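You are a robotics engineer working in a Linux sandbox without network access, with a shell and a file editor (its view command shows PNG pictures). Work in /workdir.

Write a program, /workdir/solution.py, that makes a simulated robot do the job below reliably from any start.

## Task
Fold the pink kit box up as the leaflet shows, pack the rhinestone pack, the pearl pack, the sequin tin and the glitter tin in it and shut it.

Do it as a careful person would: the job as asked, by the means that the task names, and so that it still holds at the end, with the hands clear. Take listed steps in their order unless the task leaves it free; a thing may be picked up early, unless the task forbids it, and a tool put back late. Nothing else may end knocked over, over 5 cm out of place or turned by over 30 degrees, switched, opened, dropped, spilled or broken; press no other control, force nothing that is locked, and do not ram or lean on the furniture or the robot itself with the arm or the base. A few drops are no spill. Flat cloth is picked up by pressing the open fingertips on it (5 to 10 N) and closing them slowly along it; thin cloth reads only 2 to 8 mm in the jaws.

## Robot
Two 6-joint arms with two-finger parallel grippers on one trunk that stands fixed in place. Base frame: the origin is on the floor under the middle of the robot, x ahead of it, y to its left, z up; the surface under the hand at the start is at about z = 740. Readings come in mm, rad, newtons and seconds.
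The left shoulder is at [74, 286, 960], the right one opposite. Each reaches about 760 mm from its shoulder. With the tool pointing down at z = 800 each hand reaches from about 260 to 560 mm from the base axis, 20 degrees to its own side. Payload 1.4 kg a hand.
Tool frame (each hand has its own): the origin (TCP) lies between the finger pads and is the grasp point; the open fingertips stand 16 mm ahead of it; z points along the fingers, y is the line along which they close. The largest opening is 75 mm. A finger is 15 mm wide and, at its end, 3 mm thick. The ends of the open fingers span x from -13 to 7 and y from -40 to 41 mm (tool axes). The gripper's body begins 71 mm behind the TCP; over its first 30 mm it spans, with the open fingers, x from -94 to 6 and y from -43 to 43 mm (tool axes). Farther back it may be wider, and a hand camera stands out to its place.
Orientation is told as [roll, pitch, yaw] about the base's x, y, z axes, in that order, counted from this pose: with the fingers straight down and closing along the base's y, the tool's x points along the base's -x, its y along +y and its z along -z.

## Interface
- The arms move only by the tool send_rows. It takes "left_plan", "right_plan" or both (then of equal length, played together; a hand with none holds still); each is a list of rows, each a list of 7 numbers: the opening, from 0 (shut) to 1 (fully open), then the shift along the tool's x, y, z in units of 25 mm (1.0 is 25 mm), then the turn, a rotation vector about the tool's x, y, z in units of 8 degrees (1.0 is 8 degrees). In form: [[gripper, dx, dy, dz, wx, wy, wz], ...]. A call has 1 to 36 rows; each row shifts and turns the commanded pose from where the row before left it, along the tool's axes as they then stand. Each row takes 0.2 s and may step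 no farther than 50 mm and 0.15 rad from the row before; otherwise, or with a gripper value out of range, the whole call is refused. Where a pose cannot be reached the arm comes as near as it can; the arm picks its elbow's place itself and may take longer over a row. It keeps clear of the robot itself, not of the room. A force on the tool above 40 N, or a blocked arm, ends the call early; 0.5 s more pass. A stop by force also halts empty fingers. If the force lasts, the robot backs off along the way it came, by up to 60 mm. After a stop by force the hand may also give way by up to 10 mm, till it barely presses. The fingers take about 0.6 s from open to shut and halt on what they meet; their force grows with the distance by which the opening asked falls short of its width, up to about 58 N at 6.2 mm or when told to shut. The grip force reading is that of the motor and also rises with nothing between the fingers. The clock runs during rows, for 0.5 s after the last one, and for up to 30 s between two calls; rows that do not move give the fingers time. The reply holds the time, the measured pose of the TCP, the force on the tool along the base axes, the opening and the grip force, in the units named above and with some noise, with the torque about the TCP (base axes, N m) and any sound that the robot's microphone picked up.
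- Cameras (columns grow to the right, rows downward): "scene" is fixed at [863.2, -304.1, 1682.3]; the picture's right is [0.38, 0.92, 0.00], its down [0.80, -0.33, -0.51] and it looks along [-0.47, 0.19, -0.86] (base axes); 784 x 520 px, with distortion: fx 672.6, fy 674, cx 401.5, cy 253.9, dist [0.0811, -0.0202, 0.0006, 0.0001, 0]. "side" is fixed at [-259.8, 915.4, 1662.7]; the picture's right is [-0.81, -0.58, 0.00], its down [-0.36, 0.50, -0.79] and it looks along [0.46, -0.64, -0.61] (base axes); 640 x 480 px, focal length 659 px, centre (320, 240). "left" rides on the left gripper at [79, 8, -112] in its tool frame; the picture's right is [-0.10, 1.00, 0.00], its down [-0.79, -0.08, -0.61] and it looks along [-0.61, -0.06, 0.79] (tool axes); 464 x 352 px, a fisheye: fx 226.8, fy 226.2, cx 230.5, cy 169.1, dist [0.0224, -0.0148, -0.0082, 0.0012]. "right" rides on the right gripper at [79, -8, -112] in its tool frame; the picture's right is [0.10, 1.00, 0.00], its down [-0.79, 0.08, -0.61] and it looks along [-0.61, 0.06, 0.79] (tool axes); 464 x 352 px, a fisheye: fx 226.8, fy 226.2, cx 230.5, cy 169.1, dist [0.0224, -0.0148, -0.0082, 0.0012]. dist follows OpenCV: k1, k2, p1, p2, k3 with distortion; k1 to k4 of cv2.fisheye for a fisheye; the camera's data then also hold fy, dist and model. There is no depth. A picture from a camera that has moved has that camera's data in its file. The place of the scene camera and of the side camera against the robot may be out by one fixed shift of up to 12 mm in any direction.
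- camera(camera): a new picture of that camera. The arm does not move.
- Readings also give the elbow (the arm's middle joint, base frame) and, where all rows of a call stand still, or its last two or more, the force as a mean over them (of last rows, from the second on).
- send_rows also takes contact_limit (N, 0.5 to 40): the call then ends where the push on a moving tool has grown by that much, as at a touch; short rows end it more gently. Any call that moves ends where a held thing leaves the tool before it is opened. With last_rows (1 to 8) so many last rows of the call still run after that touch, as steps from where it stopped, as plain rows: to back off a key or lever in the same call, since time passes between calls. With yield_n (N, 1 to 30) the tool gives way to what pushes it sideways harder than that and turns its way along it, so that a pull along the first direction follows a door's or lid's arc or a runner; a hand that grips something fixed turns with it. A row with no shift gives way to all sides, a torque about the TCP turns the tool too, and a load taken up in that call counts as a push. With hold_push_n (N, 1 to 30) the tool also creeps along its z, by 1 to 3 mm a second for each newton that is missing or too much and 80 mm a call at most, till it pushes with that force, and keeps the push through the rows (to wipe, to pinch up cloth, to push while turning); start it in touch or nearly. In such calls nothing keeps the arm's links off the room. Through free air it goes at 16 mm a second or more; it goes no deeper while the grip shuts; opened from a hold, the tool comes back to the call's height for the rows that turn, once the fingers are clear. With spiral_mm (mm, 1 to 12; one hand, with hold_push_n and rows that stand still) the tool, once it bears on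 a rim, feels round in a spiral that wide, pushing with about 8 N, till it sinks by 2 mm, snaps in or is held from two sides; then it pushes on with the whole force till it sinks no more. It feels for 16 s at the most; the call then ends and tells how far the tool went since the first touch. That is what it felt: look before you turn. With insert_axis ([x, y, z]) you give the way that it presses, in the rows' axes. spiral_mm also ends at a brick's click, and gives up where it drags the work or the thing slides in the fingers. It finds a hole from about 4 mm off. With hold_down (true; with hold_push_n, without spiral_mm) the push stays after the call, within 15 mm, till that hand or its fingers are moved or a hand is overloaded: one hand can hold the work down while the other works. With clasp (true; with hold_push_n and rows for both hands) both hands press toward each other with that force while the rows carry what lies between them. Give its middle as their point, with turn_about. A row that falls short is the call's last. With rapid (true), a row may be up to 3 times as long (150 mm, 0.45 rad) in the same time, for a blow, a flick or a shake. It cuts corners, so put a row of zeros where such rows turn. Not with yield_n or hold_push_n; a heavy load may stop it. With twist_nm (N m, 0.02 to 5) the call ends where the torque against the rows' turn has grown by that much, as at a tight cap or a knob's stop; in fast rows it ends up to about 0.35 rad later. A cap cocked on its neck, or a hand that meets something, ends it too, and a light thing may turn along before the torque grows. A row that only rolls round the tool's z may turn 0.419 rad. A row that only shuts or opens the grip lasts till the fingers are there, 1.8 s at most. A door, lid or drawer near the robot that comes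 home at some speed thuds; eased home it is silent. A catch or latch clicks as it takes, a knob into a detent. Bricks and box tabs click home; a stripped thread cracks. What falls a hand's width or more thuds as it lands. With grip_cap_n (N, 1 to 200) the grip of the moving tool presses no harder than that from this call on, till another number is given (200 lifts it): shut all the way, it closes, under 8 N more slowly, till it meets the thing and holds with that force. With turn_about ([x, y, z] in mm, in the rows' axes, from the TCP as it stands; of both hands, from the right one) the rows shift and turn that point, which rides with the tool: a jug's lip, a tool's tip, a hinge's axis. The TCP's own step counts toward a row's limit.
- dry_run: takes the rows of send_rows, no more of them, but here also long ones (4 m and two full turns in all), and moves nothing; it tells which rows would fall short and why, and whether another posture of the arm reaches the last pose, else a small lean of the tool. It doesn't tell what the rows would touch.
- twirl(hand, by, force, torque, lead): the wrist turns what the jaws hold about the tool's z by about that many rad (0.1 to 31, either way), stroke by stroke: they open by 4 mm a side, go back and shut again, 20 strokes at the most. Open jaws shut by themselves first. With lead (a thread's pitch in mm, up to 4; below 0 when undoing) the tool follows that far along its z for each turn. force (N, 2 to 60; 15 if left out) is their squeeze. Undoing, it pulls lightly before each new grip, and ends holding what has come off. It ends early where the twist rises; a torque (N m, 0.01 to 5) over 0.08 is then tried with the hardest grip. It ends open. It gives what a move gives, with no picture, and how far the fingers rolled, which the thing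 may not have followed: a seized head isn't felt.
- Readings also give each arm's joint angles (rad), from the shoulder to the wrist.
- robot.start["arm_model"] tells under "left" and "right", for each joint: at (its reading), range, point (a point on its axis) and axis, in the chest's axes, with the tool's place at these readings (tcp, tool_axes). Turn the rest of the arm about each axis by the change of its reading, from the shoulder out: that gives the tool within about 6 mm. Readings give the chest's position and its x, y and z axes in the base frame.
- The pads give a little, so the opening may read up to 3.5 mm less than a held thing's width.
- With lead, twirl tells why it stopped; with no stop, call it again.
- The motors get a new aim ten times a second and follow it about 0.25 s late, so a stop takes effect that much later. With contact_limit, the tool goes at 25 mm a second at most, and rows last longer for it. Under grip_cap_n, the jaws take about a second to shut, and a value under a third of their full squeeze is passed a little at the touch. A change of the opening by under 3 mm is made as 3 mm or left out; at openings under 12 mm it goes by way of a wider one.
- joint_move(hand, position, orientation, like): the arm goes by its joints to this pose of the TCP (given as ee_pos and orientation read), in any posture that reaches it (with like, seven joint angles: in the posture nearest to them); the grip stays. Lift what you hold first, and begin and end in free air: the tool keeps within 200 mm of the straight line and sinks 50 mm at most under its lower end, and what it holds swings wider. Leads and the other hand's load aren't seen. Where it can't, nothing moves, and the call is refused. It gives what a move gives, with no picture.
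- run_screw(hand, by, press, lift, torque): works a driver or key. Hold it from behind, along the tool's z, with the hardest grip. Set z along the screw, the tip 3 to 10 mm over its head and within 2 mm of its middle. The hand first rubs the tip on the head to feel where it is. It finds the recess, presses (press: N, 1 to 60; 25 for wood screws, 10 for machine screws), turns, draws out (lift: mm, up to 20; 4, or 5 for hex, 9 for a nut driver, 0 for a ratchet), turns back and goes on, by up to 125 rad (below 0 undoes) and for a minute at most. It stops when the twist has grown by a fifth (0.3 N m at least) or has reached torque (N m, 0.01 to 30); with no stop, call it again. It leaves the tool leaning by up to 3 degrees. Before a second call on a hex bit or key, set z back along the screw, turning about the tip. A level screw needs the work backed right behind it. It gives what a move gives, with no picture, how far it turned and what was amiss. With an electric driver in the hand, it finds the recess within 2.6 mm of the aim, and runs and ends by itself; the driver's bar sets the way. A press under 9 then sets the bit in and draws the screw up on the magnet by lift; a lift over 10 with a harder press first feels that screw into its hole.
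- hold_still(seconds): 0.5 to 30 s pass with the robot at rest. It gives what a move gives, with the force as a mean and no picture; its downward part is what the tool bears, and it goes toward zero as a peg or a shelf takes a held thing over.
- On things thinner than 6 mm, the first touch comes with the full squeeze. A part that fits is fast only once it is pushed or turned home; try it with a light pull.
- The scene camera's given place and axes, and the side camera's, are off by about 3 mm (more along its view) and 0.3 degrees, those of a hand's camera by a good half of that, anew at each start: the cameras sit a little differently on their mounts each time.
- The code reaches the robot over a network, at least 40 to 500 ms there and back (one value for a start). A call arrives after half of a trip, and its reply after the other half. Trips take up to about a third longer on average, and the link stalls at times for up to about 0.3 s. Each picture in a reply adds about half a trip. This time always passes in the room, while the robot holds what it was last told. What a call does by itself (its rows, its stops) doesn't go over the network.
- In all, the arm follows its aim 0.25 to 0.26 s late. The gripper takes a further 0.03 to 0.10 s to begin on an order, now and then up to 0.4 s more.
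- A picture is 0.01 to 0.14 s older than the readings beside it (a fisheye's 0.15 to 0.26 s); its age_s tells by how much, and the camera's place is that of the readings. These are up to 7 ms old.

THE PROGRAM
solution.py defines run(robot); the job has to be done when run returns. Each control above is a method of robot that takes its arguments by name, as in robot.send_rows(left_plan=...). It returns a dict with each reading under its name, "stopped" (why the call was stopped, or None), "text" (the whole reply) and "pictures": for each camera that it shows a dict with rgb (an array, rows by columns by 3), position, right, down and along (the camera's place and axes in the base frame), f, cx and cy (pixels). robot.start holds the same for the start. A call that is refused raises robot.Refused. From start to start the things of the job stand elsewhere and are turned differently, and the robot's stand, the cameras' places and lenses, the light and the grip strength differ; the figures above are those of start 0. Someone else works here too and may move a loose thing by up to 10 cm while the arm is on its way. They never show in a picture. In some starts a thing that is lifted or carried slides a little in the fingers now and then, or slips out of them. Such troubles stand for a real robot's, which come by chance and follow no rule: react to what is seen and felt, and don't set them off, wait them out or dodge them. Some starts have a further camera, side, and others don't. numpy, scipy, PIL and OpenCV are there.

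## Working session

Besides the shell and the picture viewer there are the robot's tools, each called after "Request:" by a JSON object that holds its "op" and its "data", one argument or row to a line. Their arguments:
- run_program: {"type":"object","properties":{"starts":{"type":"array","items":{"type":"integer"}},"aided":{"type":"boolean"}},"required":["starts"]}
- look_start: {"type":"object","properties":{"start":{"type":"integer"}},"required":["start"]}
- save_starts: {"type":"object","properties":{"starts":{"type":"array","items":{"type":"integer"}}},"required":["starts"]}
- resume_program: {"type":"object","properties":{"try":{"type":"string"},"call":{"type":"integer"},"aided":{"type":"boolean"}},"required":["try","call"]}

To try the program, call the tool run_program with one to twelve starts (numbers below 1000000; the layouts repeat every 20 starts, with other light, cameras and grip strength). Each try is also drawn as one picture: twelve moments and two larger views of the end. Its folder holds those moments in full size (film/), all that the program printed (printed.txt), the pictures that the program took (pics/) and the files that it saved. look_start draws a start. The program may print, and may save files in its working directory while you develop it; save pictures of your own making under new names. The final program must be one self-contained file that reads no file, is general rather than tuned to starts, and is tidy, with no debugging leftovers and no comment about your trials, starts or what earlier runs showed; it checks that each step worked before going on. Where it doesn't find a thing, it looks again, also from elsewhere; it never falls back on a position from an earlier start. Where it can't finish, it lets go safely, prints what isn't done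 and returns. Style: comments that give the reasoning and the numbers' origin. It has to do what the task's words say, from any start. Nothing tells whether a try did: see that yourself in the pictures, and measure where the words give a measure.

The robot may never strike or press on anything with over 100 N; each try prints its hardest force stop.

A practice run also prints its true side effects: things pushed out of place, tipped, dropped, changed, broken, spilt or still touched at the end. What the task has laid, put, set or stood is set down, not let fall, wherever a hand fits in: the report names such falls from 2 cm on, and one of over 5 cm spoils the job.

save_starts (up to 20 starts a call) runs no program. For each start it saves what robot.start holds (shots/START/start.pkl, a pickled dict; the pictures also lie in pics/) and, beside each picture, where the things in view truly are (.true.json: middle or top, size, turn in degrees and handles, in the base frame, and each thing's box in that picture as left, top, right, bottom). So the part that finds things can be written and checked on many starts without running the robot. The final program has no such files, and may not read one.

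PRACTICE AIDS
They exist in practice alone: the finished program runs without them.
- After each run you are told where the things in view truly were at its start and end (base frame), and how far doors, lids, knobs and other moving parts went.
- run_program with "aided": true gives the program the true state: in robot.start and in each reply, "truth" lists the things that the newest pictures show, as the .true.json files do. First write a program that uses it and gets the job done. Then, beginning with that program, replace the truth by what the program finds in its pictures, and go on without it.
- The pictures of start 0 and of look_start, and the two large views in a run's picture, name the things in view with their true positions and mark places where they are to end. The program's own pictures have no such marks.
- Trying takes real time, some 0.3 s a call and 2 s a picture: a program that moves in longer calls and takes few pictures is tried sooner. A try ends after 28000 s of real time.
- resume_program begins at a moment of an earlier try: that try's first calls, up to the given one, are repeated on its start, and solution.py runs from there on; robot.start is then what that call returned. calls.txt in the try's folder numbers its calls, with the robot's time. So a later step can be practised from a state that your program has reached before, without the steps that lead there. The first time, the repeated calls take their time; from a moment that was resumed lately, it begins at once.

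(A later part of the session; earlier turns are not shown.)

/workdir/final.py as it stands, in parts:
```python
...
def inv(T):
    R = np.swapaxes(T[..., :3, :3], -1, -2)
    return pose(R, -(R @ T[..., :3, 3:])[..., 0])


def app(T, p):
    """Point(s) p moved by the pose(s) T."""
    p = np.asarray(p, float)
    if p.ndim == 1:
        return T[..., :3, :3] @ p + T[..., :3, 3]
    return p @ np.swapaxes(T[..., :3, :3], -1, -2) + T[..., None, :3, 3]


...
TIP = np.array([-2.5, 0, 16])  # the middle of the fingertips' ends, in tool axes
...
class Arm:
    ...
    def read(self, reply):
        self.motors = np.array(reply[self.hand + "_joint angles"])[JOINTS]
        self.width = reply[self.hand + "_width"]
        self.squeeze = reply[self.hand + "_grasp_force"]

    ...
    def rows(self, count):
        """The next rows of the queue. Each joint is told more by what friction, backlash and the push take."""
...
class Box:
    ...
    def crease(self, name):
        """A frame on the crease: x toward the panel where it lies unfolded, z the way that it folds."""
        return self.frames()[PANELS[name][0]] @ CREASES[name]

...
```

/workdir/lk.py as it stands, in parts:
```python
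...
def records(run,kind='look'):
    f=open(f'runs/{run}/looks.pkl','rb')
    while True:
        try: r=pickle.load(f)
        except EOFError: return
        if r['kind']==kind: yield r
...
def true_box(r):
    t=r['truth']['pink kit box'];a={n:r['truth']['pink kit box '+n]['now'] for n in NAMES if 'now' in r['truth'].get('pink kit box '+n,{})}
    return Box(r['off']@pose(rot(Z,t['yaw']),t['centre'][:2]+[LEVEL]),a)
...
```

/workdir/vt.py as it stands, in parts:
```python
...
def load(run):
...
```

```bash
cd /workdir; for s in 33 31 26; do echo == $s; sed -n '/MARK the front wall/,$p' runs/050_start$s/log.txt | cut -c1-140 | grep -v -E 'bring|LAG' ; done; grep -h -E 'KEY|SOUND' runs/050*/log.txt
```

```text
== 33
[430 887s] MARK the front wall true: ls73 lfe95 lbe92 rs77 rfe98 rbe90
[430 887s]  plan raise_front: r 0 -1 0 left side
[448 943s] L46 look_at (383,153,6) e(-0,-0,0) fw=51/50 wt=10/2 iw=4/14 ls=80/81 rs=75/77
[448 943s] MARK the inner wall true: fw50 wt2 iw14 ls81 lfe95 lbe92 rs77 rfe97 rbe89
[448 943s]  plan lock_front: r 7 -1 10 right side
[461 982s] STOP stopped in row 4 (right hand): the held thing left the tool; the commanded pose is now the measured one @ move<roll_over<loc
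[461 982s] KEY stopped in row 4 (right hand) the held thing left the tool; the commanded pose is now the measured one
[484 1027s] L47 look_at (382,153,6) e(0,-1,-0) fw=51/52 wt=51/34 iw=61/72 ls=82/81 rs=86/84
[484 1027s]  plan straighten: l 0 right side
[489 1053s]  plan lock_front: r 7 -1 10 right side
[521 1131s] L48 look_at (378,161,5) e(0,-0,0) fw=26/23 wt=53/32 iw=38/62 ls=80/81 rs=85/84
[521 1131s]  plan raise_front: r 0 -1 0 left side
[538 1187s] L49 look_at (377,159,7) e(0,-0,-0) fw=44/40 wt=52/32 iw=36/62 ls=80/81 rs=85/84
[538 1187s]  plan straighten: l 1 right side
[543 1212s]  plan lock_front: r 7 -1 10 right side
[575 1282s] L50 look_at (373,160,7) e(1,-0,-1) fw=18/14 wt=50/28 iw=35/61 ls=80/81 rs=85/84 (rfe 90/98)
[575 1282s]  plan raise_front: r 0 -1 0 left side
[592 1337s] L51 look_at (372,161,9) e(-0,-1,0) fw=45/44 wt=52/28 iw=37/61 ls=82/81 rs=85/84 (rfe 90/97)
[592 1337s]  plan straighten: l 1 right side
[597 1361s]  plan lock_front: r 7 -1 10 right side
[629 1430s] L52 look_at (371,161,9) e(0,-0,0) fw=19/14 wt=51/29 iw=36/62 ls=79/81 rs=86/84 (rfe 90/98)
[629 1430s]  plan raise_front: r 0 -1 0 left side
[646 1485s] L53 look_at (370,160,11) e(0,-1,-0) fw=47/45 wt=51/29 iw=36/62 ls=80/81 rs=85/84 (rfe 90/97)
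[646 1485s]  plan straighten: l 1 right side
[651 1509s]  plan lock_front: r 7 -1 10 right side
[677 1568s] GAVE UP the front wall does not lock
[682 1579s] MARK end true: fw14 wt29 iw62 ls81 lfe90 lbe92 rs84 rfe98 rbe89
== 31
[434 936s] MARK the front wall true: ls76 lfe95 lbe94 rs77 rfe95 rbe94
[434 936s]  plan raise_front: r 0 -1 0 left side
[452 992s] L48 look_at (370,70,1) e(-0,-0,-0) fw=57/50 wt=1/10 iw=1/3 ls=84/83 rs=76/77
[452 992s] MARK the inner wall true: fw50 wt10 iw3 ls83 lfe95 lbe94 rs77 rfe95 rbe94
[455 1002s] drag to (353,73,0)
[464 1019s] L50 drag (354,71,-1) e(0,-0,0) (wt 1/10)
[464 1019s]  plan lock_front: r 13 -1 0 right side
[476 1048s] STOP stopped in row 4 (right hand): the held thing left the tool; the commanded pose is now the measured one @ move<roll_over<lo
[476 1048s] KEY stopped in row 4 (right hand) the held thing left the tool; the commanded pose is now the measured one
[499 1090s] L51 look_at (352,72,-1) e(1,-0,0) fw=55/53 wt=52/51 iw=62/63 ls=81/85 rs=85/84
[499 1090s]  plan straighten: l 0 right side
[505 1119s]  plan lock_front: r 8 -1 0 right side
[515 1145s] STOP stopped in row 3 (right hand): the held thing left the tool; the commanded pose is now the measured one @ move<roll_over<lo
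[515 1145s] KEY stopped in row 3 (right hand) the held thing left the tool; the commanded pose is now the measured one
[523 1157s] STOP stopped in row 2 (right hand): the held thing left the tool; the commanded pose is now the measured one @ move<roll_over<lo
[523 1157s] KEY stopped in row 2 (right hand) the held thing left the tool; the commanded pose is now the measured one
[541 1191s] L52 look_at (350,77,-2) e(0,-0,0) fw=23/23 wt=49/53 iw=59/54 ls=83/83 rs=84/83
[541 1191s]  plan raise_front: r 2 -1 0 left side
[559 1248s] L53 look_at (347,72,-2) e(-1,0,0) fw=8/12 wt=50/35 iw=35/46 ls=82/83 rs=82/83
[559 1248s]  plan raise_front: r 2 -1 0 right side
[576 1304s] L54 look_at (351,72,-2) e(0,1,-0) fw=10/13 wt=50/47 iw=60/59 ls=81/83 rs=81/83
[576 1304s]  plan raise_front: r 2 -1 0 left side
[582 1328s] KEY left hand out of reach, approached as far as the arm can row 12 (row 12: the arm would meet the robot's body; short by 4.0 m
[584 1329s] letting go: row 12 (row 12: the arm would meet the robot's body; short by 4.0 mm and 0.017 rad)
[591 1343s] L55 look_at (347,72,-2) e(-1,-0,-0) fw=11/13 wt=49/47 iw=59/59 ls=74/76 rs=82/83
[591 1343s]  plan raise_front: r 2 -1 0 right side
[608 1397s] L56 look_at (349,70,-2) e(-0,0,-0) fw=7/12 wt=46/30 iw=32/45 ls=75/76 rs=82/83
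[608 1397s]  plan raise_front: r 3 -1 0 left side
[616 1423s] letting go: row 12 (row 12: the arm would meet the robot's body; short by 9.0 mm and 0.035 rad)
[617 1426s] letting go: the front wall does not stay up
[623 1437s] L57 look_at (346,74,-3) e(-0,0,-1) fw=5/12 wt=48/30 iw=33/45 ls=75/75 rs=81/83
[623 1437s]  plan raise_front: r 2 -1 0 right side
[640 1490s] L58 look_at (349,72,-3) e(0,0,0) fw=26/12 wt=51/42 iw=36/58 ls=82/83 rs=82/83
[640 1490s]  plan raise_front: r 3 -1 0 left side
[648 1518s] letting go: row 12 (row 12: the arm would meet the robot's body; short by 9.0 mm and 0.035 rad)
[655 1531s] L59 look_at (345,73,-3) e(-1,0,0) fw=6/13 wt=49/42 iw=59/58 ls=74/76 rs=82/83
[655 1531s]  plan raise_front: r 1 -1 0 right side
[672 1585s] L60 look_at (347,72,-3) e(0,-0,-0) fw=7/12 wt=46/29 iw=32/45 ls=74/76 rs=82/83
[672 1585s]  plan raise_front: r 2 -1 0 right side
[689 1640s] L61 look_at (349,69,-3) e(0,-0,-0) fw=24/12 wt=48/41 iw=34/58 ls=82/83 rs=82/83
[689 1640s]  plan raise_front: r 3 -1 0 left side
[697 1666s] letting go: row 12 (row 12: the arm would meet the robot's body; short by 7.0 mm and 0.017 rad)
[698 1668s] letting go: the front wall does not stay up
[704 1679s] L62 look_at (344,70,-3) e(-0,1,-0) fw=24/13 wt=48/41 iw=34/58 ls=75/76 rs=82/83
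[704 1679s]  plan raise_front: r 1 -1 0 right side
[721 1735s] L63 look_at (347,68,-4) e(0,0,0) fw=18/12 wt=51/28 iw=13/44 ls=75/76 rs=82/83
[721 1735s]  plan raise_front: r 3 -1 0 right side
[738 1790s] L64 look_at (349,66,-4) e(-0,0,0) fw=24/14 wt=48/40 iw=34/58 ls=81/83 rs=82/83
[738 1790s]  plan raise_front: r 2 -1 0 left side
[746 1817s] letting go: row 12 (row 12: the arm would meet the robot's body; short by 9.0 mm and 0.035 rad)
[753 1830s] L65 look_at (345,69,-4) e(-0,-0,0) fw=24/14 wt=48/40 iw=34/58 ls=74/76 rs=82/83
[753 1830s]  plan raise_front: r 2 -1 0 right side
[770 1883s] L66 look_at (348,67,-4) e(-1,0,0) fw=19/13 wt=51/28 iw=13/44 ls=75/75 rs=82/83
[770 1883s]  plan raise_front: r 3 -1 0 left side
[778 1909s] letting go: row 12 (row 12: the arm would meet the robot's body; short by 9.0 mm and 0.035 rad)
[779 1912s] letting go: the front wall does not stay up
[779 1912s] GAVE UP the front wall does not lock
[783 1921s] MARK end true: fw13 wt28 iw44 ls76 lfe95 lbe93 rs83 rfe95 rbe94
== 26
[526 1356s] MARK the front wall true: ls77 lfe93 lbe101 rs76 rfe95 rbe97
[526 1356s]  plan raise_front: r 0 -1 0 left side
[544 1418s] L54 look_at (400,151,8) e(1,-0,0) fw=55/50 wt=1/9 iw=1/1 ls=84/84 rs=74/76
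[544 1418s] MARK the inner wall true: fw50 wt9 ls84 lfe93 lbe101 rs76 rfe95 rbe97
[544 1418s]  plan lock_front: r 8 -1 10 right side
[577 1500s] L55 look_at (401,150,9) e(1,-1,0) fw=54/53 wt=53/51 iw=63/63 ls=85/85 rs=83/84
[577 1500s]  plan straighten: l 0 left side
[582 1526s]  plan lock_front: r 6 -1 10 left side
[592 1554s] STOP stopped in row 4 (right hand): the held thing left the tool; the commanded pose is now the measured one @ move<roll_over<lo
[592 1554s] KEY stopped in row 4 (right hand) the held thing left the tool; the commanded pose is now the measured one
[610 1586s] STOP stopped in row 6 (right hand): the held thing left the tool; the commanded pose is now the measured one @ move<roll_over<lo
[610 1586s] KEY stopped in row 6 (right hand) the held thing left the tool; the commanded pose is now the measured one
[622 1610s] L56 look_at (403,151,9) e(1,-0,0) fw=18/18 wt=51/44 iw=61/66 ls=84/84 rs=81/83
[622 1610s]  plan raise_front: r 0 -1 0 left side
[639 1668s] L57 look_at (403,149,10) e(2,-0,1) fw=12/12 wt=51/44 iw=60/66 ls=84/84 rs=81/83
[639 1668s]  plan raise_front: r 0 -1 0 left side
[656 1728s] L58 look_at (404,148,10) e(1,0,-0) fw=19/12 wt=49/26 iw=35/51 ls=85/84 rs=81/83
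[656 1728s]  plan raise_front: r 0 -1 0 left side
[673 1787s] L59 look_at (405,147,10) e(1,-0,-0) fw=1/12 wt=47/38 iw=57/64 ls=85/84 rs=81/83
[673 1787s]  plan raise_front: r 0 -1 0 left side
[690 1848s] L60 look_at (406,145,10) e(2,0,-0) fw=2/12 wt=47/38 iw=57/64 ls=85/84 rs=81/83
[690 1848s]  plan raise_front: r 0 -1 0 left side
[701 1896s] letting go: the front wall does not stay up
[707 1907s] L61 look_at (406,144,10) e(1,-1,-0) fw=17/12 wt=47/38 iw=57/64 ls=85/84 rs=81/83
[707 1907s]  plan raise_front: r 0 -1 0 left side
[724 1965s] L62 look_at (407,143,10) e(1,0,0) fw=2/12 wt=47/38 iw=57/64 ls=85/84 rs=81/83
[724 1965s]  plan raise_front: r 0 -1 0 left side
[741 2023s] L63 look_at (409,142,10) e(1,-0,0) fw=17/12 wt=47/38 iw=57/64 ls=85/84 rs=81/83
[741 2023s]  plan raise_front: r 0 -1 0 left side
[758 2082s] L64 look_at (409,140,10) e(1,0,0) fw=8/12 wt=47/38 iw=57/64 ls=85/84 rs=81/83
[758 2082s]  plan raise_front: r 0 -1 0 left side
[775 2141s] L65 look_at (410,139,10) e(1,-0,0) fw=7/12 wt=47/38 iw=57/64 ls=85/84 rs=81/83
[775 2141s]  plan raise_front: r 0 -1 0 left side
[786 2189s] letting go: the front wall does not stay up
[792 2200s] L66 look_at (412,137,11) e(1,0,1) fw=7/12 wt=47/38 iw=57/64 ls=85/84 rs=81/83
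[792 2200s]  plan raise_front: r 0 -1 0 left side
[809 2260s] L67 look_at (413,137,11) e(1,0,1) fw=17/12 wt=47/38 iw=57/64 ls=85/84 rs=81/83
[809 2260s]  plan raise_front: r 0 -1 0 left side
[826 2318s] L68 look_at (414,136,11) e(1,-1,-0) fw=17/12 wt=46/38 iw=57/64 ls=85/84 rs=81/83
[826 2318s]  plan raise_front: r 0 -1 0 left side
[843 2377s] L69 look_at (416,136,11) e(1,-0,-0) fw=17/12 wt=47/38 iw=57/64 ls=85/84 rs=81/83
[843 2377s]  plan raise_front: r 0 -1 0 left side
[860 2440s] L70 look_at (417,133,11) e(1,-1,-0) fw=7/12 wt=47/38 iw=57/64 ls=85/84 rs=81/83
[860 2440s]  plan raise_front: r 0 -1 0 left side
[871 2488s] letting go: the front wall does not stay up
[871 2488s] GAVE UP the front wall does not lock
[875 2497s] MARK end true: fw12 wt38 iw64 ls84 lfe93 lbe100 rs83 rfe95 rbe97
[1 5s] KEY left joints allow a turn about the tool's z of [1.571, -2.618]
[2 7s] KEY right joints allow a turn about the tool's z of [2.443, -1.92]
[3 7s] KEY taken 
[324 654s] KEY stopped in row 4 (left hand) the held thing left the tool; the commanded pose is now the measured one
[1 6s] KEY left joints allow a turn about the tool's z of [1.571, -2.618]
[2 9s] KEY right joints allow a turn about the tool's z of [2.443, -1.92]
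[3 9s] KEY taken 
[592 1554s] KEY stopped in row 4 (right hand) the held thing left the tool; the commanded pose is now the measured one
[610 1586s] KEY stopped in row 6 (right hand) the held thing left the tool; the commanded pose is now the measured one
[1 6s] KEY left joints allow a turn about the tool's z of [1.571, -2.618]
[2 8s] KEY right joints allow a turn about the tool's z of [2.443, -1.92]
[3 8s] KEY taken 
[196 301s] KEY stopped in row 3 (left hand) the held thing left the tool; the commanded pose is now the measured one
[302 499s] KEY stopped in row 8 (left hand) the held thing left the tool; the commanded pose is now the measured one
[476 1048s] KEY stopped in row 4 (right hand) the held thing left the tool; the commanded pose is now the measured one
[515 1145s] KEY stopped in row 3 (right hand) the held thing left the tool; the commanded pose is now the measured one
[523 1157s] KEY stopped in row 2 (right hand) the held thing left the tool; the commanded pose is now the measured one
[582 1328s] KEY left hand out of reach, approached as far as the arm can row 12 (row 12: the arm would meet the robot's body; short by 4.0 mm and 0.017 rad)
[1 6s] KEY left joints allow a turn about the tool's z of [1.571, -2.618]
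[2 8s] KEY right joints allow a turn about the tool's z of [2.443, -1.92]
[3 8s] KEY taken 
[192 301s] KEY stops so far 1, the hardest at 40 N
[192 301s] KEY stopped in row 10 (left hand) the force on the tool passed its limit at 40 N (the readings are from after the stop); the commanded
[461 982s] KEY stopped in row 4 (right hand) the held thing left the tool; the commanded pose is now the measured one
```

```bash
cd /workdir && cat > ro.py <<'E'
"""ro.py run...: roll-over rows in the front crease's frame (inner tip x,z; lag; w; g; holder lag)"""
import sys,pickle,numpy as np
exec(open('lk.py').read())
for run in sys.argv[1:]:
    R=pickle.load(open(f'runs/{run}/rows.pkl','rb'));rows=[]
    for r in R:
        if 'roll_over' in r[2]: rows.append(r)
        elif rows and 'resync' not in r[2]: break
    L=[l for l in records(run) if l['call']<rows[0][0]][-1];b=true_box(L);F=b.crease('front wall');s=''
    for c,ctl,st,t,A in rows:
        if 'move' not in st[:3] or ctl!='send_rows': continue
        a,h=A[1],A[0]
        def tip(T,w):
            p=app(inv(F)@T,np.array([[-2.5,w/2,16],[-2.5,-w/2,16]]));return p[p[:,0].argmin()]
        p=tip(a['pose'],a['w']);hl=inv(F)[:3,:3]@(app(h['pose'],TIP)-app(h['goal'],TIP))
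        s+=f"{c}:({p[0]:.0f},{p[2]:.0f}) w{a['w']:.0f} g{a['g']:.0f} F{-(F[:3,0]@a['f'])*-1:.0f},{a['f'][2]:.0f} h{hl[0]:.0f} | "
    print(run,s,'\n')
E
python3 ro.py 049_start1 049_start3 049_start10 050_start24 050_start33 050_start31 050_start26
```

```text
049_start1 538:(-10,84) w65 g0 F-2,1 h-4 | 539:(-22,78) w65 g0 F5,4 h-4 | 540:(-33,65) w65 g0 F5,5 h-4 | 541:(-35,60) w65 g0 F2,6 h-4 | 542:(-35,39) w55 g0 F3,6 h-4 | 543:(-34,13) w36 g0 F-2,3 h-3 | 544:(-29,-3) w30 g0 F-4,9 h-3 | 545:(-12,-2) w19 g0 F0,1 h-3 | 548:(-8,-1) w9 g29 F-1,-0 h-4 | 550:(-12,14) w14 g0 F-4,-1 h-4 | 551:(-12,35) w14 g0 F3,-2 h-4 | 552:(-10,35) w9 g21 F-3,-1 h-4 | 553:(-8,30) w9 g21 F-1,19 h-4 | 555:(-10,13) w14 g0 F-2,2 h-4 | 556:(-11,34) w14 g0 F-0,-2 h-4 | 557:(-10,38) w9 g16 F-3,-1 h-4 | 558:(-10,25) w10 g18 F-1,21 h-4 |  

049_start3 599:(-12,84) w65 g0 F-1,1 h-2 | 600:(-25,75) w65 g0 F5,4 h-3 | 601:(-34,57) w65 g0 F2,4 h-3 | 602:(-35,44) w54 g0 F3,5 h-3 | 603:(-33,22) w36 g1 F5,5 h-3 | 604:(-28,1) w30 g1 F0,6 h-3 | 605:(-13,2) w19 g0 F0,1 h-1 | 608:(-8,2) w8 g54 F-5,0 h-2 | 610:(-10,11) w13 g0 F-1,-1 h-2 | 611:(-10,32) w13 g0 F-0,-2 h-2 | 612:(-9,35) w9 g22 F-2,-0 h-2 | 613:(-8,30) w9 g22 F1,20 h-2 | 615:(-10,13) w14 g0 F1,1 h-2 | 616:(-10,32) w14 g0 F0,-3 h-2 | 617:(-9,33) w9 g15 F-1,0 h-2 | 618:(-8,20) w10 g17 F2,22 h-2 |  

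049_start10 514:(-5,80) w65 g0 F-0,0 h1 | 515:(-19,75) w64 g0 F7,4 h1 | 516:(-31,61) w64 g0 F5,6 h1 | 517:(-32,52) w55 g0 F6,10 h1 | 518:(-32,50) w55 g0 F2,10 h0 | 519:(-31,45) w55 g0 F4,12 h0 | 520:(-27,4) w36 g1 F1,2 h1 | 521:(-28,-3) w30 g0 F-0,10 h1 | 522:(-22,-2) w21 g13 F-4,8 h1 | 523:(-10,0) w9 g25 F-7,1 h1 | 525:(-11,12) w13 g0 F-1,-2 h1 | 526:(-10,32) w13 g0 F-1,-3 h1 | 527:(-10,35) w9 g27 F-3,-0 h1 | 528:(-11,28) w9 g27 F-3,20 h1 | 530:(-12,15) w13 g0 F0,2 h1 | 531:(-10,33) w13 g1 F-1,-2 h1 | 532:(-9,33) w9 g24 F-2,1 h1 | 533:(-11,25) w9 g24 F-1,23 h1 |  

050_start24 480:(-6,85) w65 g0 F0,2 h-4 | 481:(-16,77) w65 g0 F5,2 h-4 | 482:(-25,65) w65 g0 F4,7 h-4 | 483:(-25,62) w65 g0 F6,11 h-4 | 484:(-24,55) w54 g0 F4,13 h-5 | 485:(-25,52) w54 g0 F4,15 h-5 | 486:(-37,7) w55 g1 F0,8 h-5 | 487:(-32,4) w37 g16 F1,9 h-4 | 488:(-28,3) w33 g27 F4,19 h-4 | 489:(-17,4) w20 g12 F1,18 h-4 | 490:(-5,6) w8 g60 F-1,6 h-5 | 492:(-8,12) w14 g0 F1,-1 h-5 | 493:(-8,36) w14 g0 F1,-2 h-5 | 494:(-6,36) w9 g24 F-1,1 h-5 | 495:(-7,34) w9 g24 F1,22 h-5 | 497:(-8,14) w13 g0 F0,-0 h-5 | 498:(-8,38) w13 g0 F-1,-2 h-5 | 499:(-7,38) w9 g29 F0,-1 h-5 | 500:(-7,32) w9 g29 F0,24 h-5 |  

050_start33 453:(-11,83) w65 g0 F-1,1 h-2 | 454:(-23,76) w65 g0 F6,3 h-2 | 455:(-30,63) w64 g0 F6,5 h-2 | 456:(-30,55) w55 g0 F6,9 h-2 | 457:(-28,50) w55 g0 F4,12 h-2 | 458:(-33,38) w55 g0 F0,9 h-2 | 459:(-33,3) w36 g1 F3,5 h-2 | 460:(-30,1) w32 g16 F0,12 h-2 | 461:(-17,3) w19 g2 F-2,-0 h-1 | 464:(-8,2) w8 g47 F-6,2 h-2 | 466:(-12,11) w14 g6 F-4,-2 h-2 | 467:(-11,17) w12 g2 F-2,-5 h-1 | 468:(-9,24) w9 g10 F-1,-3 h-2 | 469:(-7,10) w9 g8 F-3,12 h-2 | 471:(-12,11) w14 g1 F-0,1 h-1 | 472:(-12,25) w14 g2 F1,-4 h-1 | 473:(-7,25) w8 g29 F-1,-6 h-1 | 474:(-6,18) w8 g30 F1,20 h-2 |  

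050_start31 469:(-12,84) w65 g0 F-1,2 h-1 | 470:(-27,74) w65 g0 F6,3 h-1 | 471:(-34,59) w65 g0 F5,4 h-1 | 472:(-34,52) w55 g0 F4,8 h-1 | 473:(-33,46) w55 g0 F3,8 h-1 | 474:(-33,14) w36 g1 F2,3 h-1 | 475:(-29,1) w31 g8 F0,7 h-1 | 476:(-12,4) w19 g0 F-0,0 h-1 | 479:(-8,2) w8 g54 F-4,0 h-0 | 481:(-10,14) w14 g0 F-1,-1 h0 | 482:(-11,34) w14 g0 F-1,-2 h0 | 483:(-9,35) w9 g22 F0,-0 h-1 | 484:(-8,31) w9 g23 F-2,22 h-1 | 486:(-13,23) w14 g2 F-0,6 h-0 | 487:(-13,27) w14 g2 F0,-4 h-0 | 488:(-11,28) w12 g10 F-1,-4 h-0 | 489:(-8,18) w10 g14 F-2,22 h-1 |  

050_start26 549:(-6,83) w65 g0 F1,-0 h-1 | 550:(-19,78) w65 g0 F6,4 h-1 | 551:(-31,60) w65 g0 F7,3 h-1 | 552:(-31,50) w54 g0 F4,7 h-1 | 553:(-30,47) w54 g0 F4,9 h-1 | 554:(-30,12) w36 g0 F0,3 h-1 | 555:(-28,1) w31 g1 F-4,8 h-1 | 556:(-18,0) w19 g9 F-2,4 h-1 | 557:(-8,1) w8 g56 F-5,1 h-1 | 559:(-9,14) w15 g0 F-1,-1 h-1 | 560:(-9,36) w15 g0 F-1,-1 h-1 | 561:(-7,36) w9 g22 F-3,0 h-1 | 562:(-8,33) w9 g22 F-1,20 h-1 | 564:(-9,17) w13 g0 F-1,1 h-1 | 565:(-9,36) w13 g0 F-2,-1 h-1 | 566:(-7,36) w9 g25 F2,0 h-1 | 567:(-7,32) w9 g26 F-0,24 h-1 |  
```

```bash
cd /workdir && wc -l src/*
```

```text
    19 src/00_head.py
   137 src/01_geo.py
   247 src/02_arm.py
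    47 src/03_cam.py
    73 src/04_box.py
   207 src/05_see.py
   135 src/06_find.py
   257 src/07_rig.py
    79 src/08_start.py
   106 src/09_drag.py
   197 src/10_flaps.py
   257 src/11_front.py
   128 src/12_pack.py
   166 src/13_shut.py
  2055 total
```

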